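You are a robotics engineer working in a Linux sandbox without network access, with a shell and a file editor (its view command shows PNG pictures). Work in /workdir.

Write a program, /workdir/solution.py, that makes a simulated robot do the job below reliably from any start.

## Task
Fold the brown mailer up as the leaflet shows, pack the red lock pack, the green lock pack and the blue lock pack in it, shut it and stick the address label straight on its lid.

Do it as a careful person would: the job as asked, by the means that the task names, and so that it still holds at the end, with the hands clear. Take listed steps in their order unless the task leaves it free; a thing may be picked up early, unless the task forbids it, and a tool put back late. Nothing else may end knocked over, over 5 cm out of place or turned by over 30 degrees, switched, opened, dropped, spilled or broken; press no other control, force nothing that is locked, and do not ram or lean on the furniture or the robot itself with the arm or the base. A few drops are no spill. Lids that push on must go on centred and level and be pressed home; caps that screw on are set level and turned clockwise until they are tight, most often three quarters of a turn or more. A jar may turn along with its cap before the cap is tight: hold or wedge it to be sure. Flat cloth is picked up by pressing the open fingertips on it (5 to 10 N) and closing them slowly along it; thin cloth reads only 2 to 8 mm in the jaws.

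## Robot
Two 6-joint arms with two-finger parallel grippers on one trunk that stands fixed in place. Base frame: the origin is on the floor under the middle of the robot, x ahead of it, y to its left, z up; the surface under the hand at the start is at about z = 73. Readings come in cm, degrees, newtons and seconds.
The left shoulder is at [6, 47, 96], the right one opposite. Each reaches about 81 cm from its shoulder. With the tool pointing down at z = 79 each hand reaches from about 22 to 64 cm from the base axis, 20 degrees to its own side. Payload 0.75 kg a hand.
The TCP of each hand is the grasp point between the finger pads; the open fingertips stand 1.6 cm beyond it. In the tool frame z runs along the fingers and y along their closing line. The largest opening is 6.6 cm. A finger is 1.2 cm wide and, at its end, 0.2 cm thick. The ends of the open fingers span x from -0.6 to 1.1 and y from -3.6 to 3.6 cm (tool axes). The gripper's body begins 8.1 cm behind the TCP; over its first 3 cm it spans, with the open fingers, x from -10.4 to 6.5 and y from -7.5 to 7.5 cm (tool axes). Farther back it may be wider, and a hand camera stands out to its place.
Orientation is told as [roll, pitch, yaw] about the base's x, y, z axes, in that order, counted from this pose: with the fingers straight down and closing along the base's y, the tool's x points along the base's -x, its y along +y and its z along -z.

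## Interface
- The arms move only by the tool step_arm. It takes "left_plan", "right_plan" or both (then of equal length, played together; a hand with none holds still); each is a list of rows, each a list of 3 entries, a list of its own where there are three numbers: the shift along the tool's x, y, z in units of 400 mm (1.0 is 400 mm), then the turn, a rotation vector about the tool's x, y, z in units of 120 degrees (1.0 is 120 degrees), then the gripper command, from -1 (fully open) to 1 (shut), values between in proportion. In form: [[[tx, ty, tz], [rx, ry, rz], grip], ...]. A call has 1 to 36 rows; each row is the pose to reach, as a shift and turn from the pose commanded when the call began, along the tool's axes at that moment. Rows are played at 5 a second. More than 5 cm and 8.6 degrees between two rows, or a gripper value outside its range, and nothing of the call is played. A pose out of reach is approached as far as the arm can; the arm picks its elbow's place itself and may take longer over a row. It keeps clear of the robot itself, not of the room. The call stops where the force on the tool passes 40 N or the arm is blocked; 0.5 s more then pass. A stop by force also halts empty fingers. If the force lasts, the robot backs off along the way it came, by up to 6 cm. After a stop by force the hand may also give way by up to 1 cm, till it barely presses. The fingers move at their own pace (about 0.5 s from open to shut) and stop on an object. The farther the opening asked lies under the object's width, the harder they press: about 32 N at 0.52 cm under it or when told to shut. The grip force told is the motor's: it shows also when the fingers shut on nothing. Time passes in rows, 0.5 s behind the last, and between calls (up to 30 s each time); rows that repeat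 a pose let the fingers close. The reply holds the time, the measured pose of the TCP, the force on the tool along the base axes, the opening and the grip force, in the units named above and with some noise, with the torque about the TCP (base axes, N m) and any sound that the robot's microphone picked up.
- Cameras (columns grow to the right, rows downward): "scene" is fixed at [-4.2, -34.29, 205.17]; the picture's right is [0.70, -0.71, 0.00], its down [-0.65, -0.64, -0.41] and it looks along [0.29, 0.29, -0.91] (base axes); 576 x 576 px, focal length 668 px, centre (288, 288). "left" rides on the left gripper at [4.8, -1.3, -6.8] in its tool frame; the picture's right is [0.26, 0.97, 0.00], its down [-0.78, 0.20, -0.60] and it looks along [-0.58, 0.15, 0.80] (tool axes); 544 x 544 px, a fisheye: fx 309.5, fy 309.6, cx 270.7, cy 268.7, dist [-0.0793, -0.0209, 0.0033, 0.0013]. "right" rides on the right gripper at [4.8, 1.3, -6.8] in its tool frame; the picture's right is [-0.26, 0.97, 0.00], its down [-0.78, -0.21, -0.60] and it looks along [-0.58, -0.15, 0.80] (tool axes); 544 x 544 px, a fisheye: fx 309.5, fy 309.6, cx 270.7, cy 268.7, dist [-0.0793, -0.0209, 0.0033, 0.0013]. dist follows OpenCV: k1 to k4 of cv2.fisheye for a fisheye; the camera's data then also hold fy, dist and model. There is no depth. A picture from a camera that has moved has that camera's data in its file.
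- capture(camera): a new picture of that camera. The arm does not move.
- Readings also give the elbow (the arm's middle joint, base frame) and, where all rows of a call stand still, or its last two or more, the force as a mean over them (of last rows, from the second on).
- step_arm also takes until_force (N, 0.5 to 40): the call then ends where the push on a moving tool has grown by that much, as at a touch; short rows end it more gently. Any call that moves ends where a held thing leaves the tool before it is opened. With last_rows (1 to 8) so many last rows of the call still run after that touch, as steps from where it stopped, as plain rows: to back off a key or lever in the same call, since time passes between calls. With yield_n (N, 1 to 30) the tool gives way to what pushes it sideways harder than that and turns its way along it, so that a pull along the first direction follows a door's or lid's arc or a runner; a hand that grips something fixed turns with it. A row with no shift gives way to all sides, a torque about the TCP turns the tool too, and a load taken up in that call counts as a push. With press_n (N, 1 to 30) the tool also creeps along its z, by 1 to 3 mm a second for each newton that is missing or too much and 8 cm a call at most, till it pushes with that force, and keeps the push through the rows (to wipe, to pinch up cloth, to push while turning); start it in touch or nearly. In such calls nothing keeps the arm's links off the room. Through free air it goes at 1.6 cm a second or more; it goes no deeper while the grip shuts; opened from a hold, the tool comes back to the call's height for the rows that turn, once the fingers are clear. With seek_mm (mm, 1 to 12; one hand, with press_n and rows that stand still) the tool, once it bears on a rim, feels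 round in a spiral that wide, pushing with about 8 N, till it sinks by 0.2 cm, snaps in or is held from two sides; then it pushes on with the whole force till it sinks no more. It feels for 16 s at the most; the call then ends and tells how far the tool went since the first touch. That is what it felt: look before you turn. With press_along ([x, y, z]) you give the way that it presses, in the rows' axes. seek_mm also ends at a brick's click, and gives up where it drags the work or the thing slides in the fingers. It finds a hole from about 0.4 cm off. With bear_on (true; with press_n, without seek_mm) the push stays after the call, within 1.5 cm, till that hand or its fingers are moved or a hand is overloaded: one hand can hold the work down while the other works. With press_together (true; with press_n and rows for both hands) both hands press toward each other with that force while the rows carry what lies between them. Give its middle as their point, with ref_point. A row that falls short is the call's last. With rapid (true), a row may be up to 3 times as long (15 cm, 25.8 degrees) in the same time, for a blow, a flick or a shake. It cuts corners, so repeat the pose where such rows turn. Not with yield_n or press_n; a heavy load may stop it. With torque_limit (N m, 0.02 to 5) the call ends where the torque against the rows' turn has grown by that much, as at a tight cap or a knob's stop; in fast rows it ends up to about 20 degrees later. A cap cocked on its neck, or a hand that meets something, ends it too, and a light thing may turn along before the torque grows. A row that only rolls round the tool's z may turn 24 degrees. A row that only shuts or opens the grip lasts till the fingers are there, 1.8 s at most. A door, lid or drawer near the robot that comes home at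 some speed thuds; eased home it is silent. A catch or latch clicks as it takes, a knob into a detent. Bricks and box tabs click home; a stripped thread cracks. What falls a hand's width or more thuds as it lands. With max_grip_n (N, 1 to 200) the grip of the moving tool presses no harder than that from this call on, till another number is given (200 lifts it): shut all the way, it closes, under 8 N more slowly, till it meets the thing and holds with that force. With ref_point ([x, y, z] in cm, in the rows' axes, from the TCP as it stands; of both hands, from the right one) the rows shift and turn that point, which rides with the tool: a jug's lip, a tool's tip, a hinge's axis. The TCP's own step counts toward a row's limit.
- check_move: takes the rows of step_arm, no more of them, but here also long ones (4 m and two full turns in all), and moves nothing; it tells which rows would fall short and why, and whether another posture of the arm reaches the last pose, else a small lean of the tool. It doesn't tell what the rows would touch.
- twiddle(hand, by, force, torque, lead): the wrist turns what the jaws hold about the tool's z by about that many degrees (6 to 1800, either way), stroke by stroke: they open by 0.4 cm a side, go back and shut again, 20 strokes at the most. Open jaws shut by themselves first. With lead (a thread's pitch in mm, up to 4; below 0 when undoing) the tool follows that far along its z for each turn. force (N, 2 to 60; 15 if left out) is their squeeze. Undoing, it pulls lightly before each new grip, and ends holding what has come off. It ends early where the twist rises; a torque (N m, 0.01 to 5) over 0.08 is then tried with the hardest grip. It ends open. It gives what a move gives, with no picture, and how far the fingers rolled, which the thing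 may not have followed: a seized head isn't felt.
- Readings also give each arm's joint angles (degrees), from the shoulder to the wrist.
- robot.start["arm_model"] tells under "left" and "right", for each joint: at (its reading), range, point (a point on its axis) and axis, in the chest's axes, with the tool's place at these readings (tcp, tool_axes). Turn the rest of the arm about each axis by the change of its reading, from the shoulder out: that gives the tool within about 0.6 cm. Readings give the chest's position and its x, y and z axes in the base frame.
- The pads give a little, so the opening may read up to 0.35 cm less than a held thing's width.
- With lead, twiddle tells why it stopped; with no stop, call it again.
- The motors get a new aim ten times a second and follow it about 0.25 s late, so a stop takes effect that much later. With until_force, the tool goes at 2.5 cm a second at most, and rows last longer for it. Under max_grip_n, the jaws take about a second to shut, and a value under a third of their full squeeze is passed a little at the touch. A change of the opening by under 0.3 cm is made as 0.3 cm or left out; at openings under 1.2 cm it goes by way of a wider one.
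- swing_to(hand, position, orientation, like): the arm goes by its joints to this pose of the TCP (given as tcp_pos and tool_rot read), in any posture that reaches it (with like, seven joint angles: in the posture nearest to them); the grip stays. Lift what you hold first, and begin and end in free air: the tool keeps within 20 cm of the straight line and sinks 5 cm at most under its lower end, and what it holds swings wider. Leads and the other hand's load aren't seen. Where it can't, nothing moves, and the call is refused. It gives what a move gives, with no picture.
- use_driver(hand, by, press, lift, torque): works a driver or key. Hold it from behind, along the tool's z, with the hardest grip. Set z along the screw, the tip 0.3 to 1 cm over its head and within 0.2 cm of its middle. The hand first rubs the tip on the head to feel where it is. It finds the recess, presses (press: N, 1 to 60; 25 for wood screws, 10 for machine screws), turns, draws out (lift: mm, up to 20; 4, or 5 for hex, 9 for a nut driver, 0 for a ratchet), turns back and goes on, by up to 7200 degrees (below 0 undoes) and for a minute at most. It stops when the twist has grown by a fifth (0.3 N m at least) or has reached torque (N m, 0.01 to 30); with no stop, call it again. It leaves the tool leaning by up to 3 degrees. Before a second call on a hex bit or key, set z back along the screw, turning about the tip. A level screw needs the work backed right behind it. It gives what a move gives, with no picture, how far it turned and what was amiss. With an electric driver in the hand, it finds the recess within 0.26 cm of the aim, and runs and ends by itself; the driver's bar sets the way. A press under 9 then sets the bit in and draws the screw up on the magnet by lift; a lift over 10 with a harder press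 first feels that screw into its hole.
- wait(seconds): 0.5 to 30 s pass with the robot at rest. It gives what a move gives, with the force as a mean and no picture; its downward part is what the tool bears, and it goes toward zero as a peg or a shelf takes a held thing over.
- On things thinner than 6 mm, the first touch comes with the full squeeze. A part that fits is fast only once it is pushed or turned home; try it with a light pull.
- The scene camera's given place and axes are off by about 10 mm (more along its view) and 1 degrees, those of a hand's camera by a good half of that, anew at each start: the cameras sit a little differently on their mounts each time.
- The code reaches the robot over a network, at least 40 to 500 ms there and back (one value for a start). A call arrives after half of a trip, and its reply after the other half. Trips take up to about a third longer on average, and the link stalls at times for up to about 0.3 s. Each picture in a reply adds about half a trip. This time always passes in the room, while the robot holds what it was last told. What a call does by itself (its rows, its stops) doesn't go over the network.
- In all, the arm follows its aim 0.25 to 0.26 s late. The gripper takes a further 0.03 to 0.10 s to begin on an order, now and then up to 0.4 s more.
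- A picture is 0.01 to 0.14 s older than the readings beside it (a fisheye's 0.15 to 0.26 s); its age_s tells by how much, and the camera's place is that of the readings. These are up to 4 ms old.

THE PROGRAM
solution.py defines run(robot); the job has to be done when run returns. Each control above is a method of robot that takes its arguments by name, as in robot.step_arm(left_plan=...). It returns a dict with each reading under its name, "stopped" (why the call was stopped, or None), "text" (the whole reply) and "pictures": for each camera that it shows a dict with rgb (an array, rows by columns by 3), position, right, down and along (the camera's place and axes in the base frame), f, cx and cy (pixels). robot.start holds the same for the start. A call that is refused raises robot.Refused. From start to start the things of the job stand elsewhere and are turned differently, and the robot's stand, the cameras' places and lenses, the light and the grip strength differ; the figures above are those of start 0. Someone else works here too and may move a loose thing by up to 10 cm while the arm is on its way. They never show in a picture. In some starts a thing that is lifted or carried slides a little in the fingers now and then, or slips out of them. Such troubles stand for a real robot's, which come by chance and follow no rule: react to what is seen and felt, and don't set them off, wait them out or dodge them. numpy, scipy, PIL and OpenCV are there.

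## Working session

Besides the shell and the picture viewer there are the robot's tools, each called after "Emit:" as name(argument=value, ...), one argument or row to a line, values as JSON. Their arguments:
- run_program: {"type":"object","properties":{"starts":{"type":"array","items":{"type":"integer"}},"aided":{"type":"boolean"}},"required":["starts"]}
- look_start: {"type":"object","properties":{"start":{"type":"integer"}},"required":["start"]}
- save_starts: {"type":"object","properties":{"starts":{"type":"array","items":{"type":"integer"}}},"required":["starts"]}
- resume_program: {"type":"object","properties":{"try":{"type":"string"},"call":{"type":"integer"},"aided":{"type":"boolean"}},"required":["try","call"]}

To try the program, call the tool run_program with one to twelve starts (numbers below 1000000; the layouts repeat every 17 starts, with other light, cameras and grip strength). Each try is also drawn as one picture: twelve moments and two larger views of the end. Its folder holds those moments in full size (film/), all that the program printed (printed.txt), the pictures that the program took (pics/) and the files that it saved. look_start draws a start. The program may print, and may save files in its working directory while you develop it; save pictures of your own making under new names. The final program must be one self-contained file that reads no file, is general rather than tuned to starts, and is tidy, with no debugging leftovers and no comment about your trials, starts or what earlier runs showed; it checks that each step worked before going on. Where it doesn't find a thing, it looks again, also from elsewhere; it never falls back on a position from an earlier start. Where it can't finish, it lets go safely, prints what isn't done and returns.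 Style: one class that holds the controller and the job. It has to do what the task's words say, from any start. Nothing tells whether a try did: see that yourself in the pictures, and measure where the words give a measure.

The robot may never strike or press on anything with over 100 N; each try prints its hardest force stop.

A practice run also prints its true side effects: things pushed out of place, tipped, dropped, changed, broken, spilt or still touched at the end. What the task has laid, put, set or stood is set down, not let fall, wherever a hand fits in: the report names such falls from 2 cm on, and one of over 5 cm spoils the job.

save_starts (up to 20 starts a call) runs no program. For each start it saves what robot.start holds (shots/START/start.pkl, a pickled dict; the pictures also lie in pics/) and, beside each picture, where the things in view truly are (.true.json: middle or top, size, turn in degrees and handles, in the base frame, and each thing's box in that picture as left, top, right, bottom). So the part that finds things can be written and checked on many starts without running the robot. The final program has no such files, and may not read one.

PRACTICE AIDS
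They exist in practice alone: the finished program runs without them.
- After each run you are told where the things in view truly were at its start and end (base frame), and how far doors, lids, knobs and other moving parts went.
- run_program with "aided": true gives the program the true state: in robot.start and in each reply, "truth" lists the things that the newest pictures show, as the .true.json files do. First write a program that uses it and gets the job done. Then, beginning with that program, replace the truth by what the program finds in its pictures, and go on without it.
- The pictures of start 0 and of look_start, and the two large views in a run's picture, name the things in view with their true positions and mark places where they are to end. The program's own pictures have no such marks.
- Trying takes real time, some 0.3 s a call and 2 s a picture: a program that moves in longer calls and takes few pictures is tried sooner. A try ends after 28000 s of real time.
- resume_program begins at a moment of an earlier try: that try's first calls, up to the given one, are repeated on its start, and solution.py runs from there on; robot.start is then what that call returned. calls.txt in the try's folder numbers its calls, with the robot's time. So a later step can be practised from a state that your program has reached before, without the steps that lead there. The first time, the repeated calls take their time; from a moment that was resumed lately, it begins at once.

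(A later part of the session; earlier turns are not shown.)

```bash
cd /workdir; cat src/20_vision.py
```

```text
    # ------------------------------------------------------------------ pictures

    @staticmethod
    def camera_pose(shot):
        axes = np.stack([shot['right'], shot['down'], shot['along']], 1)
        return frame(Rotation.from_matrix(axes).as_matrix(), shot['position'])

    def picture(self, hand):
        return self.develop(hand, self.robot.capture(camera=hand)['pictures'][hand])

    def develop(self, hand, shot):
        """A view: the picture, its camera's true pose, its colours and what the hands may hide."""
        joints = self.joints(hand, self.camera_pose(shot) @ inverse(self.mount[hand]))
        view = dict(hand=hand, joints=joints, lens=np.array(shot['dist']), rgb=shot['rgb'],
                    focus=np.array([shot['f'], shot['fy']]), centre=np.array([shot['cx'], shot['cy']]))
        self.place_camera(view)
        smooth = np.log(gaussian_filter(shot['rgb'].astype(np.float32), (0.8, 0.8, 0)) + 4)
        view['light'] = smooth.mean(-1)
        view['hidden'] = self.hidden_by_hands(view)
        tint = np.stack([smooth[..., 0] - smooth[..., 2], smooth[..., 0] - smooth[..., 1]], -1)
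        if hand not in self.grey:
            self.grey[hand] = self.table_tint(view, tint)
        warm, red = np.moveaxis(tint - self.grey[hand], -1, 0)
        view['warm'], view['red'] = warm, red
        view['card'] = (np.clip((warm - 0.08) / 0.24, 0, 1) * np.clip((0.62 * warm + 0.14 - red) / 0.08, 0, 1)
                        * np.clip((view['light'] - 2.9) / 0.3, 0, 1))
        return view

    def place_camera(self, view):
        hand = view['hand']
        view['pose'] = self.forward(hand, view['joints'] + self.offset[hand]) @ self.mount[hand] @ self.mount_error[hand]

    def table_tint(self, view, tint):
        """The colour cast of this camera, from the greyer part of what lies on the table."""
        spots = np.array([[x, y, TABLE] for x in range(20, 60) for y in range(-30, 30)])
        pixels = self.project(view, spots)
        clear = (self.sample(view['hidden'], pixels, 1) < 0.5) & (self.sample(view['light'], pixels) > 4.2)
        tints = np.stack([self.sample(tint[..., k], pixels[clear]) for k in range(2)], 1)
        return np.median(tints[tints[:, 0] < np.percentile(tints[:, 0], 10) + 0.15], axis=0)

    @staticmethod
    def project(view, points, pose=None):
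        seen = carry(inverse(view['pose'] if pose is None else pose), points)
        radius = np.hypot(seen[..., 0], seen[..., 1]) + 1e-9
        angle = np.arctan2(radius, seen[..., 2])
        near = np.minimum(angle, 1.3)
        bent = near * np.polyval(np.r_[view['lens'][::-1], 1], near * near) + angle - near
        return view['centre'] + view['focus'] * seen[..., :2] * (bent / radius)[..., None]

    @staticmethod
    def rays(view, pixels):
        """Directions in the base frame along which these pixels look."""
        flat = (np.asarray(pixels, float) - view['centre']) / view['focus']
        bent = np.linalg.norm(flat, axis=-1, keepdims=True) + 1e-9
        angles = np.linspace(0, 1.3, 200)
        angle = np.interp(bent, angles * np.polyval(np.r_[view['lens'][::-1], 1], angles ** 2), angles)
        return np.concatenate([flat / bent * np.sin(angle), np.cos(angle)], -1) @ view['pose'][:3, :3].T

    @staticmethod
    def sample(image, pixels, beyond=0.0):
        return map_coordinates(image, [pixels[..., 1], pixels[..., 0]], order=1, cval=beyond)

    @staticmethod
    def hand_blocks(width, body=True):
        """The corners of the convex blocks that make up a hand, in its tool frame."""
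        def block(*levels):
            return np.array([[x, y, z] for xs, ys, z in levels for x in xs for y in ys])

        blocks = []
        for s in (1, -1):
            tip = ((-0.3, 0.8), s * (width / 2 + np.array([0, 0.2])), 1.6)
            root = ((-2.7, 2.7), s * (width / 2 + np.array([0.4, 2.8])), -5.3)
            slide = ((-2.7, 2.7), s * (width / 2 + np.array([-1.0, 3.6])), -7.8)
            blocks += [block(tip, root), block(root, slide)]
        if body:
            blocks += [block(((-2.5, 2), (-7.6, 7.6), -7.8), ((-2.5, 2), (-7.6, 7.6), -10.6)),
                       block(((2, 6.6), (-3, 3), -6.8), ((2, 6.6), (-3, 3), -10.5)),
                       block(((-11.8, -2), (-2.4, 2.4), -9.2), ((-11.8, -2), (-2.4, 2.4), -14.3)),
                       block(((-3.5, 3.5), (-3.5, 3.5), -10.6), ((-3.5, 3.5), (-3.5, 3.5), -24))]
        return blocks

    def hidden_by_hands(self, view):
        """A mask of what the hands or the robot's platform may cover, and of the picture's dark rim."""
        hand, mask = view['hand'], np.zeros(view['rgb'].shape[:2], np.uint8)
        own = view['pose'] @ inverse(self.mount[hand] @ self.mount_error[hand])
        blocks = [carry(own, block) for block in self.hand_blocks(self.now[hand + '_width'], body=False)]
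        blocks += [carry(self.tool(OTHER[hand]), block) for block in self.hand_blocks(self.now[OTHER[hand] + '_width'])]
        blocks += [np.array([[x, y + dy, z] for x in (8, 18) for dy in (0, 10) for z in (77.5, 83.7)])
                   for y in range(-50, 50, 10)]
        shares = np.linspace(0, 1, 7)[:, None, None, None]
        for block in blocks:
            points = (block[:, None] * shares + block[None] * (1 - shares)).reshape(-1, 3)
            ahead = unit(carry(inverse(view['pose']), points))[:, 2] > 0.25
            if ahead.sum() > 2:
                cv2.fillConvexPoly(mask, cv2.convexHull(self.project(view, points[ahead]).astype(np.int32)), 1)
        rows, columns = np.indices(mask.shape)
        mask[np.hypot(columns - view['centre'][0], rows - view['centre'][1]) > 292] = 1
        return cv2.dilate(mask, np.ones((13, 13), np.uint8)).astype(np.float32)

    # ------------------------------------------------------------------ the mailer in pictures

    def prepare_blank(self):
        """A map of which panel lies where on the flat blank, and sample points along all outlines."""
        self.panel_map = np.full((1280, 1280), -1, np.int16)
        rim = []
        for index, (_, _, _, outline) in enumerate(PANELS.values()):
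            outline = np.array(outline, float)
            cv2.fillPoly(self.panel_map, [np.round((outline[:, ::-1] + 32) * 20).astype(np.int32)], index)
            for a, b in zip(outline, np.roll(outline, -1, 0)):
                length = np.linalg.norm(b - a)
                if length > 1.2:
                    rim += [[index, *(a + (b - a) * share / length), CARD / 2, *(b - a) / length, 0]
                            for share in np.linspace(0.4, length - 0.4, int(length / 0.55))]
        rim = np.array(rim)
        self.rim_panel, self.rim_point, self.rim_along = rim[:, 0].astype(int), rim[:, 1:4], rim[:, 4:]

    @staticmethod
    def panel_poses(box, fold):
        """For each panel, the pose that takes the flat blank's coordinates to where it is."""
        poses = {'base': box}
        for name, (parent, crease, (x, y), _) in list(PANELS.items())[1:]:
            pivot, cross = np.array([x * crease, y * crease, CARD / 2]), np.array([[0, 0, -x], [0, 0, -y], [x, y, 0]])
            rotation = np.eye(3) + sin(fold[name]) * cross + (1 - cos(fold[name])) * cross @ cross
            poses[name] = poses[parent] @ frame(rotation, pivot - rotation @ pivot)
        return np.array(list(poses.values()))

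    def first_hit(self, poses, eye, directions):
        """For each ray, the index of the nearest panel that it meets (-1 for none) and how far off that is."""
        hit, depth = np.full(len(directions), -1), np.full(len(directions), np.inf)
        for index, pose in enumerate(poses):
            start, along = (eye - pose[:3, 3]) @ pose[:3, :3], directions @ pose[:3, :3]
            reach = (CARD / 2 - start[2]) / (along[:, 2] + 1e-9)
            cells = np.clip((start[:2] + reach[:, None] * along[:, :2] + 32) * 20 + 0.5, 0, 1279).astype(int)
            met = (self.panel_map[cells[:, 0], cells[:, 1]] == index) & (reach > 0) & (reach < depth)
            hit[met], depth[met] = index, reach[met]
        return hit, depth

    @staticmethod
    def placed(poses, panels, points):
        return np.einsum('nij,nj->ni', poses[panels, :3, :3], points) + poses[panels, :3, 3]

    def contour(self, view, poses):
        """The card's visible edges: panel, point on the blank, pixel, outward normal, and whether free of card behind."""
        eye, panels = view['pose'][:3, 3], self.rim_panel
        points = self.placed(poses, panels, self.rim_point)
        along = np.einsum('nij,nj->ni', poses[panels, :3, :3], self.rim_along)
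        sight = unit(points - eye)
        across = unit(np.cross(along, sight))
        (one, near), (two, far) = (self.first_hit(poses, eye, unit(sight + s * 0.013 * across)) for s in (1, -1))
        flip = one == panels
        across[flip] *= -1
        beyond, gap = np.where(flip, two, one), np.where(flip, far, near) - np.linalg.norm(points - eye, axis=1)
        normals = poses[:, :3, 2]
        flush = (beyond >= 0) & (np.abs((normals[panels] * normals[beyond]).sum(1)) > 0.93) & (np.abs(gap) < 1.0)
        keep = ((one == panels) != (two == panels)) & ~flush & (gap > -0.8)
        flat = self.rim_point + np.sign((normals[panels] * across).sum(1))[:, None] * [0, 0, CARD / 2]
        points = self.placed(poses, panels, flat)
        pixels = self.project(view, points)
        tangent = unit(self.project(view, points + 0.05 * along) - pixels)
        normal = tangent[:, ::-1] * [1, -1]
        normal *= np.sign(((self.project(view, points + 0.05 * across) - pixels) * normal).sum(1))[:, None]
        keep &= self.sample(view['hidden'], pixels, 1) < 0.5
        return panels[keep], flat[keep], pixels[keep], normal[keep], beyond[keep] < 0

    def match_edges(self, view, poses, reach):
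        """Where the picture shows each predicted edge, searched along its normal."""
        panels, flat, pixels, normal, free = self.contour(view, poses)
        steps = np.arange(-reach - 4, reach + 4.1, 0.5)
        line = pixels[:, None] + steps[:, None] * normal[:, None]
        card, light = self.sample(view['card'], line), self.sample(view['light'], line)
        covered = self.sample(view['hidden'], line, 1) > 0.5
        outline = 0.5 * (card[:, :-16] - card[:, 16:]) * 0.5 + 0.4 * (card[:, 4:-12] - card[:, 12:-4])
        outline += 0.35 * (card[:, 6:-10] - card[:, 10:-6])
        inner = np.minimum(np.abs(light[:, 6:-10] - light[:, 10:-6]) * 4, 1) * np.minimum(card[:, 2:-14], card[:, 14:-2])
        score = np.where(free[:, None], outline, inner) * ~covered[:, 8:-8]
        best = (score * (1 - 0.4 * (steps[8:-8] / reach) ** 2)).argmax(1)
        found = score[np.arange(len(best)), best] > np.where(free, 0.4, 0.25)
        return dict(panels=panels, flat=flat, normal=normal, free=free, found=found,
                    pixels=pixels + steps[8:-8][best][:, None] * normal)

    def track(self, views, box, fold, loose=None, box_spread=3.0, camera_spread=(0.3, 0.08), reaches=(16, 10, 6, 4, 3)):
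        """Fit the box's place, the loose creases (name: spread) and a small error of each camera to the edges.

        Gives the box, the creases, the cameras' poses and the last matches, with how far off each is.
        """
        loose = loose or {}
        spread = np.r_[box_spread * np.array([1, 1, 4]), list(loose.values()),
                       np.tile(np.repeat(camera_spread, 3), len(views))]

        def unpack(x):
            x = x * spread
            angles = {**fold, **{name: fold[name] + change for name, change in zip(loose, x[3:])}}
            errors = x[3 + len(loose):].reshape(-1, 6)
            cameras = [view['pose'] @ frame(turn(e[:3]), e[3:]) for view, e in zip(views, errors)]
            return box @ frame(turn([0, 0, x[2]]), [x[0], x[1], 0]), angles, cameras

        def misses(x):
            place, angles, cameras = unpack(x)
            poses = self.panel_poses(place, angles)
            return np.concatenate([((self.project(view, self.placed(poses, m['panels'], m['flat']), camera)
                                     - m['pixels']) * m['normal']).sum(1)
                                   for view, camera, m in zip(views, cameras, matches)])

        x = np.zeros(len(spread))
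        for reach in reaches:
            place, angles, cameras = unpack(x)
            poses = self.panel_poses(place, angles)
            matches = [self.match_edges({**view, 'pose': camera}, poses, reach) for view, camera in zip(views, cameras)]
            edges = {key: np.concatenate([m[key] for m in matches]) for key in ('panels', 'free', 'found')}
            miss = misses(x)
            slope = np.stack([(misses(x + 1e-3 * step) - miss) * 1e3 for step in np.eye(len(x))], 1)
            scale, step = max(1.0, reach / 4), np.zeros(len(x))
            for _ in range(8):
                weight = edges['found'] * np.where(edges['free'], 1, 0.4) / (1 + ((miss + slope @ step) / scale) ** 2)
                weighted = slope.T * weight / (3 * scale) ** 2
                step = -np.linalg.solve(weighted @ slope + np.eye(len(x)), weighted @ miss + x)
            x = x + step
        edges['miss'] = np.abs(misses(x))
        edges['good'] = edges['found'] & (edges['miss'] < 2)
        return (*unpack(x), edges)

    def search(self, views, fold, around, span, turns, grain):
        """The place of the box, within a span of a guess, that best covers the brown in the views."""
        poses, probes = self.panel_poses(around, fold), []
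        for view in views:
            panels, flat, pixels, normal, free = self.contour({**view, 'hidden': 0 * view['hidden']}, poses)
            take = np.flatnonzero(free)[::max(1, free.sum() // 70)]
            points = self.placed(poses, panels[take], flat[take])
            depth = np.linalg.norm(points - view['pose'][:3, 3], axis=1, keepdims=True)
            outward = unit(self.rays(view, pixels[take] + 2 * normal[take]) - self.rays(view, pixels[take]))
            inside, outside = (carry(inverse(around), points + s * outward * (0.6 * grain + 0.01 * depth)) for s in (-1, 1))
            evidence = np.where(view['hidden'] > 0.5, 0, 2 * view['card'] - 1)
            probes.append((view, gaussian_filter(evidence, 2), inside, outside))
        steps = np.arange(-span, span + 0.01, grain)
        shifts = np.array([[x, y, 0] for x in steps for y in steps])
        best, most = around, -np.inf
        for yaw in turns:
            turned, score = around @ frame(turn([0, 0, yaw])), 0
            for view, evidence, inside, outside in probes:
                card, clear = (self.sample(evidence, self.project(view, carry(turned, points) + shifts[:, None]))
                               for points in (inside, outside))
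                score = score + (card + np.minimum(card, -clear)).sum(1)
            if score.max() > most:
                best, most = frame(None, shifts[score.argmax()]) @ turned, score.max()
        return best

    # ------------------------------------------------------------------ calibration

    def calibrate(self):
        """Find the flat blank, and from views of it the joints' offsets and the cameras' seats."""
        stations = (([33, 17, 92], [0, 10, 0]), ([31, 14, 85], [0, 0, -45]), ([32, 13, 85], [32, 0, 0]),
                    ([33, 17, 85], [25, 0, 90]), ([31, 18, 85], [0, 0, 75]))
        views = []
        for point, angles in stations:
            self.move(**{hand: self.tip(hand, np.subtract(point, TABLE * UP), angles, OPEN, place=FLOOR)
                         for hand in SIDE}, pace=4.0, rest=2)
            views += [self.picture(hand) for hand in SIDE]
        if not self.adjust(views):
            raise Failed('the flat mailer was not found')
        return views

    def adjust(self, views):
        self.box = self.search(views[:2], self.fold, on_table(28, 0, 5), 18, range(-48, 49, 6), 2.0)
        sightings = []
        for view in views:
            start = self.search([view], self.fold, self.box, 3, range(-9, 10, 3), 0.75)
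            _, _, (camera,), edges = self.track([view], start, self.fold, box_spread=1e-3, camera_spread=(3, 1),
                                                reaches=(24, 20, 14, 9, 6, 4, 3))
            if edges['good'].sum() > max(40, 0.4 * len(edges['good'])):
                sightings.append((view, inverse(start) @ camera))
        spread = np.tile([1, 1, 1, 2.5, 1.5, 1.5, 0.5, 0.5, 0.5, 0.35, 0.35, 0.35], 2)

        def misses(x):
            self.box, found = on_table(*x[:3]), []
            for hand, values in zip(SIDE, x[3:].reshape(2, 12)):
                self.offset[hand], self.mount_error[hand] = values[:6], frame(turn(values[6:9]), values[9:])
            for view, seen in sightings:
                self.place_camera(view)
                error = view['pose'] @ inverse(self.box @ seen)
                below = np.r_[view['pose'][:2, 3] + 6 * view['pose'][:2, 2], TABLE]
                found += [*(carry(error, below) - below) / 0.1, *turn_of(error[:3, :3]) / 0.4]
            return np.r_[found, x[3:] / spread]

        fit = least_squares(misses, np.r_[self.box[:2, 3], heading(self.box), np.zeros(24)], loss='soft_l1')
        errors = np.linalg.norm(misses(fit.x)[:-24].reshape(-1, 6), axis=1)
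        return all(sum(view['hand'] == hand and error < 5 for (view, _), error in zip(sightings, errors)) >= 4
                   for hand in SIDE)
```

```bash
cd /workdir; cat src/25_things.py src/30_hands.py
```

```text
    # ------------------------------------------------------------------ packs and label in pictures

    @staticmethod
    def paint(view, colour):
        """Where the picture shows a pack's colour."""
        warm, red = view['warm'], view['red']
        mask = {'red': (red > 0.7) & (warm > 0.7), 'green': (red < -0.4) & (warm - red > 0.1),
                'blue': (warm < -0.55) & (warm - red < -0.25)}[colour]
        mask = (mask & (view['hidden'] < 0.5) & (view['light'] > 2.6)).astype(np.uint8)
        return cv2.morphologyEx(mask, cv2.MORPH_OPEN, np.ones((2, 2), np.uint8), anchor=(0, 0)) & mask

    def on_level(self, view, pixels, height):
        """The points that these pixels show, if they lie this high over the table."""
        eye, rays = view['pose'][:3, 3], self.rays(view, pixels)
        return eye + rays * ((TABLE + height - eye[2]) / np.minimum(rays[..., 2:], -1e-3))

    def see_pack(self, view, colour, level=0.0):
        """A pack's pose from its outline and how well that is seen, or None."""
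        pixels = np.argwhere(self.paint(view, colour))[:, ::-1]
        spots = self.on_level(view, pixels, level + 1.5)
        near = (spots[:, 0] > 14) & (spots[:, 0] < 72) & (spots[:, 1] > -28) & (spots[:, 1] < 44)
        pixels, spots, found = pixels[near], spots[near], []
        while len(pixels) > 40 and len(found) < 3:
            part = np.linalg.norm(spots - np.median(spots[np.linalg.norm(spots - spots[0], axis=1) < 9], 0), axis=1) < 7
            part[0] = True
            if part.sum() > 40:
                found.append(self.fit_pack(view, pixels[part], spots[part].mean(0), level))
            pixels, spots = pixels[~part], spots[~part]
        return max((sight for sight in found if sight[1] > 0), key=lambda sight: sight[1], default=None)

    def fit_pack(self, view, pixels, middle, level):
        def filled(points):
            hull = cv2.convexHull(np.round(points * 8).astype(np.int32))
            return cv2.fillConvexPoly(np.zeros(view['hidden'].shape, np.uint8), hull, 1, shift=3)

        def pose(x):
            return frame(turn([0, 0, x[2]]), [x[0], x[1], TABLE + level])

        def outline(x):
            return self.project(view, carry(pose(x), corners(PACK)))

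        seen, clear = filled(pixels), view['hidden'] < 0.5
        rim = np.argwhere(seen > cv2.erode(seen, np.ones((3, 3), np.uint8)))[::2, ::-1]
        free = self.sample(cv2.dilate(view['hidden'], np.ones((7, 7), np.uint8)), rim) < 0.5

        def misses(x):
            miss = outside(outline(x), rim)
            return np.r_[np.where(free, miss, np.maximum(miss, 0)), 0.3 * (x[:2] - middle[:2])]

        x = min((least_squares(misses, [*middle[:2], yaw], loss='soft_l1', x_scale=[1, 1, 15], max_nfev=20)
                 for yaw in (0, 60, 120)), key=lambda fit: fit.cost).x
        model = filled(outline(x))
        overlap = (seen & model)[clear].sum() / max(1, (seen | model)[clear].sum())
        shown = model[clear].sum() / max(1, model.sum())
        return pose(x), (overlap > 0.78 and shown > 0.5) * overlap * shown ** 3 * np.sqrt(model.sum())

    def see_packs(self, views, colours=COLOURS):
        """Note the best sighting of each pack in these views; gives the colours that were seen."""
        seen = []
        for colour in colours:
            sights = [sight for sight in (self.see_pack(view, colour) for view in views) if sight]
            if sights:
                self.packs[colour] = max(sights, key=lambda sight: sight[1])[0]
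                seen.append(colour)
        return seen

    # ------------------------------------------------------------------ common moves

    def home(self, hand):
        """Beside and above the mailer, with all of it in the hand camera's view."""
        return self.tip(hand, [2, 18, 20], [25, 0, 80], OPEN, place=on_table(max(31, self.box[0, 3]), self.line, 0))

    def park(self, *hands):
        self.move(**{hand: self.home(hand) for hand in hands or SIDE}, pace=4.0, rest=1)

    def rise(self, hand, height=4.0, width=None):
        self.move(**{hand: self.shifted(hand, height * UP, width)}, touching=True)

    def strain(self, hand, pose):
        """How far a pose lies out of the arm's easy reach or too near the platform, in cm."""
        joints = self.solve(hand, pose)
        distance, angle = apart(self.forward(hand, joints), pose)
        x, _, z = carry(pose, np.concatenate(self.hand_blocks(OPEN))).T
        cramped = np.maximum([22 - joints[2], 22 - joints[4], abs(joints[5]) - 160], 0).sum() / 10
        return distance + angle / 5 + cramped + max(0, np.minimum(20.3 - x, 86 - z).max())

    def look(self, hands=SIDE, loose=None, span=4, views=None):
        """Follow the box and its loose creases in new pictures; gives the matched edges."""
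        views = views or [self.picture(hand) for hand in hands]
        start = self.search(views, self.fold, self.box, span, range(-2 * span, 2 * span + 1, 4), 1.0) if span else self.box
        self.box, self.fold, _, edges = self.track(views, start, self.fold, loose)
        return edges

    def hold(self, hand, point, angles, press=16, above=5.0):
        """Press the card on the table with the shut fingertips."""
        self.move(**{hand: [self.tip(hand, [*point, z], angles) for z in (above, 1.2)]})
        self.move(**{hand: [self.tip(hand, [*point, CARD], angles, force=-force * UP) for force in (0, press)]},
                  pace=1.0, touching=True)

    def unhold(self, hand, shift=(0, 0, 5)):
        self.move(**{hand: [self.shifted(hand, 0.3 * UP), self.shifted(hand, shift)]}, touching=True)

    def drag(self, goal, spots):
        """Slide the flat blank to a place under one fingertip of each hand."""
        start, ways = self.box, {}
        self.move(**{hand: [self.tip(hand, [*spots[hand], z], [0, 0, 0]) for z in (6, 1.2)] for hand in SIDE})
        for hand in SIDE:
            poses = [self.tip(hand, [*spots[hand], CARD], [0, 0, 0], place=between(start, goal, share))[0]
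                     for share in (0, 0, 0, 0.33, 0.67, 1)]
            along = unit(poses[-1][:3, 3] - poses[0][:3, 3])
            ways[hand] = [(pose, 0.0, force) for pose, force in zip(poses, [0 * UP, -6 * UP] + [3 * along - 6 * UP] * 4)]
        self.move(**ways, pace=1.2, touching=True)
        self.box = goal
        self.move(**{hand: [self.shifted(hand, z * UP) for z in (0.5, 6)] for hand in SIDE}, touching=True)

    def bring(self, x, spots, within=0.7):
        """Slide the mailer square in front of the robot, this far ahead."""
        goal = on_table(x, self.line, 0)
        for _ in range(4):
            if np.max(np.divide(apart(self.box, goal), [within, 3 * within])) < 1:
                return
            self.drag(goal, spots)
            self.park()
            self.look()
        raise Failed('the mailer could not be brought into place')
```

```bash
cd /workdir; cat src/40_packs.py src/50_fold.py; cat exp/common.py exp/e18.py exp/e20.py; cat lib/dev.py
```

```text
    # ------------------------------------------------------------------ handling the packs

    def pack_grasp(self, pack, yaw, pitch, height=0.0, width=OPEN):
        return self.tip('left', [0, 0, 0.7 + height], [0, pitch, yaw], width, place=pack)

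    def choose_grasp(self, pack, goals):
        """The grasp (yaw, pitch) and the first of the goals that the left hand reaches with it."""
        def cost(place, yaw, pitch):
            pose = self.pack_grasp(place, yaw, pitch)[0]
            x, y, z = carry(pose, np.concatenate(self.hand_blocks(OPEN))).T
            leaflet = np.minimum(x - 60 - 0.3 * (z - TABLE), min(27, place[1, 3]) - y).max()
            return self.strain('left', pose) + 0.3 * max(0, leaflet)

        grasps = [(yaw, pitch) for pitch in (0, 12, -12, 25, -25, 35, -35) for yaw in (0, 180)]
        costs = {grasp: cost(pack, *grasp) + abs(grasp[1]) / 200 for grasp in grasps}
        options = []
        for goal in goals:
            for grasp in sorted(grasps, key=costs.get)[:6]:
                options.append((costs[grasp] + cost(goal, *grasp), grasp, goal))
                if options[-1][0] < 0.3:
                    return options[-1][1:]
        return min(options, key=lambda option: option[0])[1:]

    def pick(self, colour, goals):
        """Take up a pack so that it can be set on one of the goals; gives the grasp and that goal."""
        for _ in range(3):
            grasp, goal = self.choose_grasp(self.packs[colour], goals)
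            before = self.packs[colour]
            self.move(left=self.pack_grasp(before, *grasp, 8), pace=4.0, rest=2)
            sight = self.see_pack(self.picture('left'), colour, before[2, 3] - TABLE)
            if sight is None:
                self.find_packs([colour])
                continue
            pack = sight[0] if sight[0][:3, 0] @ before[:3, 0] > 0 else sight[0] @ frame(turn([0, 0, 180]))
            self.packs[colour] = pack
            if np.max(np.divide(apart(pack, before), [2, 15])) > 1:
                continue
            self.go(left=self.pack_grasp(pack, *grasp, 2.2))
            self.move(left=self.pack_grasp(pack, *grasp), pace=1.5)
            self.grip('left', 3.5)
            held = abs(self.now['left_width'] - PACK[1]) < 0.6
            if held and self.move(left=self.pack_grasp(pack, *grasp, 3, 3.5), touching=True):
                return grasp, goal
            self.grip('left', OPEN)
            self.rise('left', 6)
        raise Failed(f'the {colour} pack could not be picked up')

    def set_down(self, colour, grasp, goal, width=OPEN):
        """Lower the held pack on its goal and let go."""
        done = (self.go(left=self.pack_grasp(goal, *grasp, 2.6, 3.5))
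                and self.move(left=self.pack_grasp(goal, *grasp, -0.1, 3.5), pace=1.0, touching=True))
        self.grip('left', width)
        self.packs[colour] = goal
        self.rise('left', 7)
        return done

    def find_packs(self, colours=COLOURS):
        """Look over the table with the left hand till these packs have been seen."""
        missing = list(colours)
        for point, angles in (([38, 20, 20], [0, 10, 0]), ([50, 18, 18], [0, 15, 0]), ([30, 24, 16], [0, 0, 0]),
                              ([44, 24, 20], [10, -3, 70]), ([36, 4, 24], [10, 10, 0])):
            self.move(left=self.tip('left', point, angles, OPEN, place=FLOOR), pace=4.0, rest=2)
            seen = self.see_packs([self.picture('left')], missing)
            missing = [colour for colour in missing if colour not in seen]
            if not missing:
                return
        raise Failed(f'the {missing[0]} pack was not found')

    def clearance(self, place, zones, colour):
        """The gap between a pack at this place and the zones, and that between its grasp and the other packs."""
        rim = carry(place, [[x, y, 0] for x in np.linspace(-3.6, 3.6, 5) for y in (-2.4, 0, 2.4)])
        wide = np.r_[rim, carry(place, [[x, y, 0] for x in (-1.2, 1.2) for y in (-4.0, 4.0)])]
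        others = [carry(pack, corners(PACK + [0, 1.5, 0])) for name, pack in self.packs.items() if name != colour]
        return (min(outside(zone, rim).min() for zone in zones),
                min(outside(other, wide).min() for other in others))

    def parking_spots(self, colour, zones):
        """Places for a pack outside the zones, the farthest into the table's far left corner first."""
        spots = []
        for yaw in (0, 90):
            depth = PACK[yaw // 90] / 2
            for x in np.arange(59.5 - depth, 24, -1.0):
                for y in np.arange(self.leftmost, -5, -1.0):
                    spot = on_table(x, y, yaw)
                    if min(self.clearance(spot, zones, colour)) > 0.2:
                        spots.append(spot)
        spots.sort(key=lambda spot: -spot[1, 3] - 0.5 * spot[0, 3])
        piles = [frame(None, PACK[2] * UP) @ pack for name, pack in self.packs.items()
                 if name != colour and self.clearance(pack, zones, name)[0] > -0.5 and not self.covered(name)]
        return [spot @ frame(turn([0, 0, yaw])) for spot in spots[:8] or piles for yaw in (0, 180)]

    def covered(self, colour):
        """Whether another pack lies on this one."""
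        gaps = [pack[:3, 3] - self.packs[colour][:3, 3] for pack in self.packs.values()]
        return any(gap[2] > 1 and np.hypot(*gap[:2]) < 5 for gap in gaps)

    def make_room(self, zones):
        """Carry the packs that lie in these zones to free places."""
        for _ in range(8):
            crowding = [colour for colour in COLOURS if self.clearance(self.packs[colour], zones, colour)[0] < -0.5]
            if not crowding:
                return
            colour = max(crowding, key=lambda name: self.packs[name][0, 3])
            spots = self.parking_spots(colour, zones)
            if not spots:
                raise Failed(f'there is no room to put the {colour} pack aside')
            if not self.set_down(colour, *self.pick(colour, spots)):
                self.find_packs([colour])
        raise Failed('the packs could not be put aside')

    @staticmethod
    def work_zones(line):
        """What the blank and the hands sweep while it is folded with its middle on this y."""
        return [np.array([[x, y] for x in xs for y in (-40, line + reach)])
                for xs, reach in (((10, 51.5), 24.5), ((22, 50.5), 33), ((10, 58), 9))]

    # ------------------------------------------------------------------ folding

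    def spot(self, name, angle, point):
        """Where in the box frame a point of the flat blank is, with its panel's crease at this angle."""
        return carry(self.panel_poses(frame(), {**self.fold, name: angle})[NAMES.index(name)], point)

    def catch_edge(self, hand, place, edge, length, pitch=0, gap=0.6):
        """Close one fingertip against a free edge while the other presses on the card; whether it grips.

        In the frame of this place the flap points toward the hand's own side.
        """
        def at(roll, height, press=0.0, push=0.0):
            point = [edge[0], edge[1] + gap - OPEN / 2, height + 0.55 * abs(sin(pitch))]
            return self.tip(hand, point, [roll, pitch, 0], OPEN, place=place, force=[0, -push, -press])

        self.go(**{hand: [at(0, 5), at(0, 1.4)]})
        self.move(**{hand: [at(0, CARD), at(0, CARD, 10)]}, pace=0.7, touching=True)
        card = self.tip_at(hand, 1)[2]
        self.move(**{hand: at(5, CARD, 10)}, touching=True)
        roll = np.clip(np.degrees((card - self.tip_at(hand, -1)[2] - 0.06) / (OPEN + 0.2)), -1, 4)
        self.move(**{hand: at(roll, CARD / 2, 16, 3)}, touching=True)
        self.play([{hand: (self.sent[hand], length - 1.8)}], max_grip_n=7)
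        return self.now[hand + '_width'] > length - 1.3

    def roll_up(self, hand, place, edge, length, most, pitch=0, gap=0.6):
        """Catch a flap's edge, roll it up as far as the arm reaches and let it go."""
        caught = self.catch_edge(hand, place, edge, length, pitch, gap)
        start, width, force = self.aimed(hand), self.width[hand], self.force[hand]
        pivot = carry(place, [edge[0], SIDE[hand] * (edge[1] - length - 0.2), CARD / 2])

        def at(angle):
            rotation = turn(SIDE[hand] * angle * place[:3, 0])
            return frame(rotation, pivot - rotation @ pivot) @ start

        angle = caught * next((angle for angle in range(most, 20, -3) if self.strain(hand, at(angle)) < 0.3), 20)
        if caught:
            steps = (1, 2, 3.5, 6, *np.linspace(10, angle, angle // 4))
            self.move(**{hand: [(at(step), width, force) for step in steps]}, touching=True, rest=4)
            caught = self.now[hand + '_width'] > width + 0.4
        say('   roll',angle,caught,self.now[hand + '_width'])
        self.move(**{hand: [(at(angle), OPEN, share * force) for share in (0.3, 0)]}, touching=True, max_grip_n=200)
        self.move(**{hand: [self.shifted(hand, 3 * UP), (frame(None, 7 * UP) @ start, OPEN, np.zeros(3))]}, touching=True)
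        return angle * caught

    def fork(self, angle, point, width=OPEN):
        """The left hand's waypoint with its lower fingertip on a point of the back wall's plane."""
        return self.tip('left', self.spot('back', angle, point), [58, 0, 0.62 * angle], width, finger=-1)

    def open_wing(self):
        """Crease the left wing till a finger fits under it."""
        for attempt in range(6):
            peak = self.fold['left wing'] + self.roll_up('left', self.box, (19.9, 13.6), 5.4, 44, pitch=-22)
            self.fold['left wing'] = max(self.fold['left wing'], 0.5 * (peak - 13))
            self.park('left')
            self.look(loose={'left wing': 8})
            if self.fold['left wing'] > 12.5:
                return
        raise Failed('the lid could not be lifted off the table')

    def swing_back_wall(self, peak, holder):
        """Push the back wall over to an angle with a finger behind the lid."""
        rest = self.fold['back']
        self.hold('right', *holder)
        if rest < 15:
            self.go(left=[self.fork(0, [19.3, 16.5, z]) for z in (5, 0.7)])
            way = [self.fork(angle, [19.3, y, 0.45]) for angle, y in ((0, 14.5), (0, 9.0), (3, 8.4), (8, 7.6), (16, 7))]
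        else:
            self.go(left=[self.fork(rest, [19.3, 17, z]) for z in (2, -2.5)])
            way = [self.fork(rest, [19.3, 8.5, -2.5])]
        way += [self.fork(angle, [19.3, 7, 0]) for angle in np.arange(max(30, rest + 5), min(peak, 104), 8)]
        self.move(left=way, pace=1.2, touching=True)
        if peak > 104:
            self.move(left=self.fork(104, [19.3, 7, 0]), pace=1.2, touching=True)
            self.peek('right',tag='104')
            self.move(right=[self.shifted('right', shift) for shift in ([0, 0, 1], [-3, -12, 6], [-3, -22, 14])], touching=True)
            self.peek('right',tag='free')
        way = [self.fork(angle, [19.3, 7, 0]) for angle in (*np.arange(112, peak, 8), peak)]
        self.move(left=way, pace=1.2, touching=True, rest=12)
        self.peek('right','scene',tag='peak')
        rest = 0.6 * peak
        way = [self.fork(angle, [19.3, 7, 0]) for angle in np.arange(peak, rest - 15, -8)]
        self.move(left=way + [self.fork(rest - 15, [19.3, 18, 0])], pace=2.0, touching=True)
        self.fold['back'] = rest
        if peak <= 104:
            self.unhold('right')
        self.park()

    def sweep_front_wall(self, peak):
        """Hook the front wall's edge and push it over."""
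        rest, place = self.fold['front'], self.box @ frame(turn([0, 0, -90]))

        def at(angle, reach, drop, width, force=0):
            point = [-3.2, 5.9 + reach * cos(angle), CARD / 2 + reach * sin(angle) - drop]
            return self.tip('right', point, [18, 18, 0], width, -1, place, -force * np.array([0, cos(angle), sin(angle)]))

        drop = min(1.6, 6.3 * sin(rest) - 0.4)
        self.hold('left', (1.5, 7.8), (42, -8, 0))
        self.go(right=[at(rest, 7.4, -4, 5.5), at(rest, 7.4, drop + sin(rest), 5.5)])
        self.play([{'right': (self.sent['right'], 2.0)}], max_grip_n=4)
        width = self.now['right_width']; self.where('right',-1); self.peek('right')
        for angle in np.arange(rest + 3, 62, 8):
            self.move(right=(at(angle, 6.3, drop, width, 3)[0], 2.0, at(angle, 6.3, drop, width, 3)[2]), pace=1.0, touching=True); self.where('right',-1,angle); self.peek('right')
        self.move(right=[at(angle, 5, 0, 3.5) for angle in (80, 92, 104)], pace=1.0, touching=True, max_grip_n=200); self.where('right',-1); self.peek('right')
        self.unhold('left', (0, 12, 12))
        self.move(right=[at(angle, 5, 0, 3.5) for angle in np.linspace(115, peak, 4)], pace=1.0, touching=True, rest=12); self.where('right',-1); self.peek('right','left')
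        self.move(right=[at(angle, 5, 0, 3.5) for angle in np.linspace(peak, 70, 6)] + [at(70, 5, -6, 3.5)], pace=1.5, touching=True)
        self.fold['front'] = 0.6 * peak
        self.park()
def true_line(j):
    l=j.truth['address label']; lab=on_table(*l['centre'][:2],l['yaw']+90)
    return max(-9,carry(lab,corners([12,12,7])+[3.9,0,0])[:,1].max()+24)
def script(j):
    V=j.calibrate(); say(j.see_packs([v for v in V if v['hand']=='left'])); j.mark('cal')
    j.leftmost=max(p[1,3] for p in j.packs.values()); j.line=min(1,j.leftmost-19.5); say('line',j.line)
    j.find_packs(); j.make_room(j.work_zones(j.line)); j.park(); j.look(); j.mark('room')
    j.bring(27.7,{h:(9,12) for h in SIDE}); j.mark('placed')
    j.open_wing(); j.mark('wing')
    j.swing_back_wall(72,((0.2,5),(0,0,-90))); j.look(loose={'back':15,'left wing':8,'lid':4}); j.peek('scene'); j.mark('half')
def script(j):
    S={h:(1,18.5) for h in SIDE}
    if j.stage=='half':
        j.bring(35.5,S); j.look(loose={'back':10}); j.mark('half2')
    if j.stage=='half2':
        j.swing_back_wall(150,((-3.5,4),(0,-15,-78))); j.look(loose={'back':15,'left wing':8,'lid':4}); j.peek('scene'); j.mark('back')
    if j.stage=='back':
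        j.bring(41.5,S)
        for k in range(4):
            peak=j.fold['front']+j.roll_up('right',j.box@frame(turn([0,0,-90])),(-3.2,12.2),6.3,24,pitch=12,gap=0.4)
            j.fold['front']=max(j.fold['front'],0.5*(peak-13)); j.park('right'); j.look(loose={'front':8,'back':5})
            if j.fold['front']>11: break
        j.mark('front0')
    j.sweep_front_wall(150); j.look(loose={'front':15,'back':5}); j.peek('scene'); j.mark('front')
"""Practice harness: logging, truth, resuming."""
import pickle, glob, copy, builtins, time, traceback, numpy as np
from scipy.spatial.transform import Rotation
np.set_printoptions(precision=2,suppress=True,linewidth=200)
def say(*a):
    with open('out.txt','a') as f: builtins.print(*a,file=f)
SKIP=('at','watch','wanted','truth','trace','robot','now','panel_map','rim_panel','rim_point','rim_along','log','marks')
SHORT={'front wall':'front','back wall':'back','tuck flap':'tuck','lid wing':'wing','outer wall':'outer','wall top':'top','inner wall':'inner'}
def short(n):
    n=n.replace('brown mailer ','')
    for k,v in SHORT.items(): n=n.replace(k,v)
    return n
class Proxy:
    def __init__(s,r): s.r=r; s.start=r.start; s.Refused=r.Refused; s.calls=0; s.last=None; s.job=None
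    def __getattr__(s,k):
        f=getattr(s.r,k)
        def g(**kw):
            o=f(**kw); s.calls+=1; s.last=o
            if 'clock' in o: s.reading=o
            for t in o.get('truth') or []: s.job.truth[short(t['name'])]=t
            if k!='capture':
                extra=[l[:170] for l in o['text'].split('\n') if l.strip() and not l.startswith(('clock','left_','right_','chest','left joints','right joints','stops so'))]
                if extra and k!='check_move': say(f'   !{s.calls} [{o.get("clock")}]',*extra)
            return o
        return g
def harness(Job,G):
    class Dev(Job):
        def __init__(s,robot):
            p=Proxy(robot); p.job=s; s.truth={}; s.log=[]; s.trace=[]; s.marks=[]; s.stage=None; s.verbose=False; s.wanted=[]; s.watch=None
            if robot.start.get('clock',0)>0:
                s.robot=p; s.now=robot.start; s.prepare_blank(); key=s.key(); best=None
                for f in sorted(glob.glob('/workdir/runs/*/marks.pkl')):
                    for k,calls,st in pickle.load(open(f,'rb')):
                        d=np.abs(k-key).max()
                        if best is None or d<=best[0]+1e-9: best=(d,calls,st,f)
                s.force={h:np.zeros(3) for h in G['SIDE']}; s.bend={h:np.zeros(6) for h in G['SIDE']}; s.__dict__.update(best[2]); p.calls=best[1]; say('resumed',round(best[0],2),best[3][14:-10],s.stage)
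            else: super().__init__(p)
            for t in robot.start.get('truth') or []: s.truth[short(t['name'])]=t
        def play(s,rows,**kw):
            if s.verbose:
                cmd={}
                for h in rows[0]:
                    q=s.joints(h); cmd[h]=[]
                    for r in rows: q=s.solve(h,r[h][0],q); cmd[h].append(q)
            ok=super().play(rows,**kw)
            s.check(rows)
            if s.watch: s.watch()
            if s.verbose: s.trace.append(dict(ok=ok,cmd=cmd,q={h:s.joints(h) for h in cmd},aim=dict(s.aim),sag=dict(s.sag),slack=dict(s.slack),F={h:s.now[h+'_contact_force']+s.now[h+'_torque'] for h in cmd}))
            return ok
        def lead(s,hand,pose,force):
            c=super().lead(hand,pose,force); s.wanted.append((hand,pose,G['apart'](s.aimed(hand),pose))); return c
        def check(s,rows):
            worst={}; n=len(rows[0])
            for i,(h,p,(d,a)) in enumerate(s.wanted):
                w=rows[min(i//n,len(rows)-1)][h][1]; B=s.hand_blocks(w); P=G['carry'](p,np.concatenate(B)); body=P[np.concatenate(B)[:,2]<0]
                for k,v in (('reach',d+a/5-0.15),('table',73.5-body[:,2].min()),('platform',np.minimum(19.5-P[:,0],85.2-P[:,2]).max()),('leaflet',np.minimum(P[:,0]-60.5-0.3*(P[:,2]-73),20-P[:,1]).max())):
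                    if v>0: worst[h[0]+' '+k]=round(float(max(v,worst.get(h[0]+' '+k,0))),1)
            if worst: say(f'   ?{s.robot.calls}',worst)
            s.wanted=[]
        def key(s): return np.r_[s.now['clock'],s.now['left_tcp_pos'],s.now['right_tcp_pos'],s.now['left_tool_rot'],s.now['right_tool_rot']]
        def mark(s,name):
            if 'clock' not in (s.robot.last or {'clock':0}): s.now=s.robot.wait(seconds=0.5)
            s.stage=name; say(f'== {name} @{s.robot.calls} t={s.now["clock"]}')
            s.marks.append((s.key(),s.robot.calls,copy.deepcopy({k:v for k,v in s.__dict__.items() if k not in SKIP})))
            pickle.dump(s.marks,open('marks.pkl','wb'))
        def picture(s,hand,tag=''):
            o=s.robot.capture(camera=hand); shot=o['pictures'][hand]
            s.log.append(dict(cam=hand,tag=tag or s.stage,pic=shot,truth=o.get('truth'),now={k:v for k,v in s.now.items() if k not in('pictures','truth','arm_model','text')},
                state=copy.deepcopy({k:v for k,v in s.__dict__.items() if k not in SKIP})))
            return s.develop(hand,shot) if hand!='scene' else None
        def peek(s,*cams,tag=''):
            fresh={}
            for c in cams:
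                s.picture(c,tag); fresh.update({short(t['name']):t for t in s.log[-1]['truth'] or []})
            b=s.truth['brown mailer']
            say(f'  pic{len(s.log)-1} {tag}:',', '.join(f"{k.replace('right ','R').replace('left ','L')} {t['now']:.0f}" for k,t in fresh.items() if 'now' in t and (abs(t['now'])>0.5)),'| box',*b['centre'],b['yaw']+90,'tilt',b['tilt'])
        def look(s,hands=('left','right'),loose=None,span=4,views=None):
            n=len(s.log); e=super().look(hands,loose,span,views); b=s.truth.get('brown mailer'); T={}
            for x in s.log[n:]: T.update({short(t['name']):t.get('now') for t in x['truth'] or []})
            err=np.r_[s.box[:2,3]-b['centre'][:2],G['heading'](s.box)-b['yaw']-90].round(1) if b and 'brown mailer' in T else ''
            say(f'  look{len(s.log)-1}',s.box[:2,3].round(1),round(G['heading'](s.box),1),'err',err,f"good {e['good'].sum()}/{len(e['good'])}",*[f"{k.replace('right ','R').replace('left ','L')} {s.fold[k]:.0f}/{T.get(k) if T.get(k) is None else round(T[k])}" for k in loose or {}])
            return e
        def true_box(s):
            b=s.truth['brown mailer']; s.box=G['on_table'](*b['centre'][:2],b['yaw']+90)
        def where(s,h,finger=0,tag=''):
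            d=s.tool(h)[:3,3]-s.aimed(h)[:3,3]
            say(f'  {tag} {h[0]} tip',s.tip_at(h,finger).round(2),'miss',d.round(2),'F',np.round(s.now[h+'_contact_force']),'w',s.now[h+'_width'])
        def finish(s):
            pickle.dump(s.log,open('log.pkl','wb')); pickle.dump(s.trace,open('trace.pkl','wb')); say(f'end @{s.robot.calls} t={s.now["clock"]}')
    return Dev
def launch(Job,G,robot,script):
    j=harness(Job,G)(robot)
    try: script(j)
    except Exception: say(traceback.format_exc()[-1500:])
    finally: j.finish()
def offline(Job,e):
    """A job object in the state of a logged picture."""
    j=Job.__new__(Job); j.prepare_blank(); j.__dict__.update(copy.deepcopy(e['state'])); j.now=e['now']; return j
```

View /workdir/start0/pics/000_scene.png

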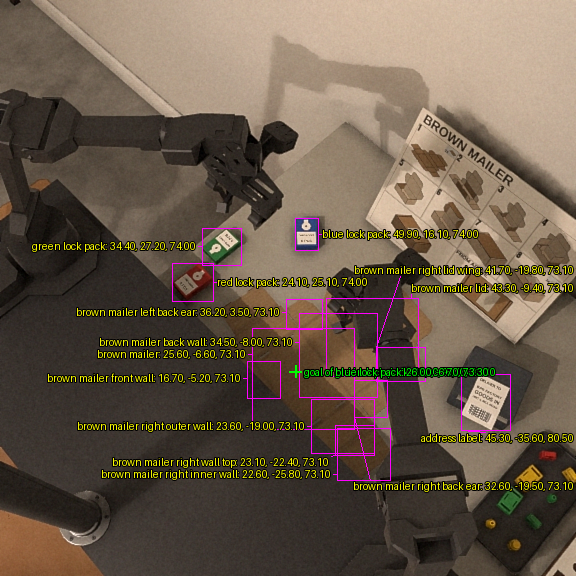

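```bash
cd /workdir; cat lib/chk.py lib/view.py lib/ed.py tmp/p3.py; cat exp/e6.py; ls runs | tail -5; ls runs/041_start4 runs/041_start4/film | head -40; cat runs/041_start4/out.txt
```

```text
"""Offline reach and clearance checks."""
import sys; sys.path.insert(0,'/workdir/lib')
import numpy as np, importlib, job, dev, view
from job import *
np.set_printoptions(precision=1,suppress=True,linewidth=200)
def make(x=28,y=-4.5,yaw=0,run=26):
    j=dev.offline(MailerJob,view.log(run)[0]); j.box=on_table(x,y,yaw); j.fold=dict.fromkeys(NAMES,0.0); j.line=y; return j
def panel_points(j):
    g=np.argwhere(j.panel_map[::6,::6]>=0); idx=j.panel_map[::6,::6][g[:,0],g[:,1]].astype(int)
    return idx,np.c_[g*6/20-32,np.full(len(g),0.15)]
def hulls(w): return [ConvexHull(b).equations for b in MailerJob.hand_blocks(w)]
BN=['f+','s+','f-','s-','rail','fish','d405','wrist']
def clear(j,pose,w,fold,box=None,limit=1.0):
    idx,P=panel_points(j); W=j.placed(j.panel_poses(j.box if box is None else box,fold),idx,P); T=carry(inverse(pose),W); out={}
    for n,H in zip(BN,hulls(w)):
        d=(T@H[:,:3].T+H[:,3]).max(1)-0.15
        for k in np.unique(idx[d<limit]):
            out[f"{n}:{NAMES[k].replace('right ','R').replace('left ','L')}"]=round(float(d[idx==k].min()),1)
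    return out
def hand_gap(a,wa,b,wb):
    pts=[]
    for B in MailerJob.hand_blocks(wa):
        s=np.linspace(0,1,6)[:,None,None,None]; pts.append((B[:,None]*s+B[None]*(1-s)).reshape(-1,3))
    T=carry(inverse(b)@a,np.concatenate(pts))
    return min((T@H[:,:3].T+H[:,3]).max(1).min() for H in hulls(wb))
def path(j,hand,steps,other=None,limit=0.8,q=None):
    """steps: (label, waypoint, fold)"""
    last=j.home(hand)[0]
    if q is None: q=j.solve(hand,last,np.array([45,15,85,0,80,45.0]))
    for label,(pose,w,*_),fold in steps:
        q=j.solve(hand,pose)
        last=pose; d,a=apart(j.forward(hand,q),pose)
        B=np.concatenate(j.hand_blocks(w)); P=carry(pose,B)
        plat=np.maximum(P[:,0]-18,P[:,2]-83.7).min()
        print(f"{label:>8} reach {d+a/5:.1f} q {q.round().astype(int)} table {P[B[:,2]<0,2].min()-73:.1f} plat {plat:.1f} xmax {P[:,0].max():.0f}",
              f"hands {hand_gap(pose,w,other[0],other[1]):.1f}" if other else '',clear(j,pose,w,{**j.fold,**fold},limit=limit))
    return q
import pickle,sys,glob,numpy as np,cv2
from PIL import Image, ImageDraw
def rundir(n=None):
    return sorted(glob.glob('/workdir/runs/*'))[-1] if n is None else glob.glob(f'/workdir/runs/{int(n):03d}_*')[0]
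def log(n=None): return pickle.load(open(rundir(n)+'/log.pkl','rb'))
def sheet(ims,cols=4,size=None,names=None,out='/workdir/tmp/a.png'):
    size=size or 1600//cols
    t=[]
    for i,im in enumerate(ims):
        sc=size/max(im.shape[:2])
        a=cv2.resize(np.ascontiguousarray(im),None,fx=sc,fy=sc,interpolation=cv2.INTER_AREA if sc<1 else cv2.INTER_CUBIC)
        c=np.zeros((size if im.shape[0]>=im.shape[1] else a.shape[0],size,3),np.uint8); c[:min(size,a.shape[0]),:min(size,a.shape[1])]=a[:size,:size]
        cv2.putText(c,str(names[i] if names else i),(3,14),0,0.5,(255,255,0),1); t.append(c)
    H=max(x.shape[0] for x in t); t=[np.pad(x,((0,H-x.shape[0]),(0,0),(0,0))) for x in t]
    while len(t)%cols: t.append(np.zeros_like(t[0]))
    Image.fromarray(np.vstack([np.hstack(t[i:i+cols]) for i in range(0,len(t),cols)])).save(out)
def up(e,gamma=1):
    im=e['pic']['rgb']; im=im if e['cam']=='scene' else im[::-1,::-1]
    return im if gamma==1 else (255*(im/255.)**gamma).astype(np.uint8)
if __name__=='__main__':
    a=sys.argv[1:]
    L=log(None if not a or a[0]=='-' else a[0])
    idx=eval(a[1]) if len(a)>1 else range(len(L))
    cols=int(a[2]) if len(a)>2 else 4
    size=int(a[3]) if len(a)>3 else None
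    sheet([up(L[i],0.75) for i in idx],cols,size,names=[f"{i} {L[i]['cam']} {L[i]['tag']}" for i in idx])
def sub(f,a,b):
    f='/workdir/src/'+f; s=open(f).read(); assert s.count(a)==1,(f,s.count(a),a); open(f,'w').write(s.replace(a,b))
def fn(f,name,new):
    """replace a whole method"""
    import re
    f='/workdir/src/'+f; s=open(f).read()
    m=re.search(r'(    @staticmethod\n)?    def '+name+r'\(.*?(?=\n    def |\n    @|\n    # ---|\Z)',s,re.S); assert m,name
    open(f,'w').write(s[:m.start()]+(new.strip('\n')+'\n' if new else '')+s[m.end()+(0 if new else 1):])
import sys; sys.path.insert(0,'/workdir/lib')
from chk import *
j=make(35.2,1); place = j.box @ frame(turn([0, 0, -90]))
H=j.tip('right',[20.6,5.58+0.6-3.3,0.3],[2,8,0],6,place=place)
print('part2'); path(j,'right',[('hold',H,{'back':b}) for b in (90,110,120,130,150)],limit=2)
for X in (18.2,):
  S=[(th,j.fork(th,[X,Y,z],w),{'back':th,'left wing':18}) for th,Y,z,w in ((60,7,0,6.6),(104,7,0,6.6),(125,7,0,6.6),(140,7,0,6.6),(150,7,0,6.6),(150,5.5,0,6.6))]
  path(j,'left',S,H)
def script(j):
    h='right'; o='left'; j.true_box()
    rise(j,o,2); hold(j,o,(0,5.5),depth=0.6)
    def B(Y,z,ro,w): return j.tip(h,[0,Y,z],[ro,0,0],w,1)
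    j.move(right=[B(21,9,30,0),B(23.5,4,40,0),B(22,1.5,45,0),B(20,1.5,45,0)],pace=2); j.where(h,1,'under'); j.peek('right',tag='under')
    for k,a in enumerate([(17.5,4.5,45,0),(13.7,7.4,45,3),(8.6,7.55,40,4.5),(5.8,5.4,25,4.4),(6.9,3.3,10,2.8),(7.8,2.3,3,1.8),(8.4,2.3,0,1.0)]):
        j.move(right=B(*a),pace=1,touching=True); j.where(h,1,a); j.peek('right',tag=k)
    j.grip(h,0.3); j.peek('right',tag='shut'); j.mark('pinched')
    j.grip(h,5); j.peek('right',tag='open'); rise(j,h,8); j.peek('right','left',tag='off'); j.mark('rolled')
037_start4
038_start4
039_start4
040_start4
041_start4
runs/041_start4:
calls.txt
film
film.png
log.pkl
marks.pkl
out.txt
pics
printed.txt
solution.py
trace.pkl

runs/041_start4/film:
00_158s.png
01_167s.png
02_189s.png
03_203s.png
04_215s.png
05_240s.png
06_257s.png
07_280s.png
08_290s.png
09_305s.png
10_344s.png
11_349s.png
resumed 0.02 040_start4 half
  look1 [33.5  1. ] 0.5 err [ 0.3  0.3 -0.5] good 499/641
  look3 [34.6  1.3] 1.7 err [ 0.3  0.4 -0.3] good 484/652
  look5 [35.   1.1] 1.0 err [ 0.3  0.3 -0. ] good 487/651
  look7 [34.9  1. ] 0.9 err [ 0.2  0.2 -0.1] good 548/651 back 27/None
== half2 @130 t=249.2
   ?136 {'l leaflet': 0.4}
  pic8 104: Lwing 19, lid 5, back 102 | box 34.7 0.8 73.1 1.0 tilt 0
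  pic9 free: Lwing 19, lid 1, back 54 | box 25.6 -3.8 73.1 25.0 tilt 0
   !141 [279.4] left hand out of reach, approached as far as the arm can: row 12 (row 12: the arm would meet the robot's body; short by 0.6 cm and 1.0 degrees)
   ?141 {'l platform': 1.4}
  pic11 peak: Lwing 18, lid 1, back 59 | box 24.7 -4.5 73.1 31.0 tilt 0
   !144 [281.2] left hand out of reach, approached as far as the arm can: row 1 (row 1: the arm would meet the robot's body; short by 1.0 cm and 1.0 degrees)
   ?144 {'l platform': 1.4}
   ?145 {'l platform': 0.0}
  look13 [29.4 -0.8] 14.1 err [  4.6   3.7 -16.9] good 77/527 back 81/None Lwing 15/18 lid 4/1
  pic14 : Lwing 18, lid 1 | box 24.8 -4.5 73.2 31.0 tilt 0
== back @149 t=290.9
   ?150 {'l platform': 0.5}
   !151 [299.3] stopped in row 15 (left hand): the force on the tool passed its limit at 40 N (the readings are from after the stop); the commanded pose is now the measured one
   ?151 {'l platform': 0.5}
  look16 [36.9 -2.6] -7.6 err [  8.4   1.5 -37.6] good 42/674
  look18 [37.  -3.6] -1.2 err [  5.4   1.5 -43.2] good 32/663
  look20 [42.2  1.1] -8.2 err [  5.9   1.4 -51.2] good 59/736
  look22 [37.9  0.9] -11.2 err [  3.2   1.1 -58.2] good 67/504
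Traceback (most recent call last):
  File "/workdir/lib/dev.py", line 93, in launch
    try: script(j)
         ~~~~~~^^^
  File "solution.py", line 1014, in script
    j.bring(41.5,S)
    ~~~~~~~^^^^^^^^
  File "solution.py", line 775, in bring
    raise Failed('the mailer could not be brought into place')
<run_path>.Failed: the mailer could not be brought into place

end @173 t=347.9
```

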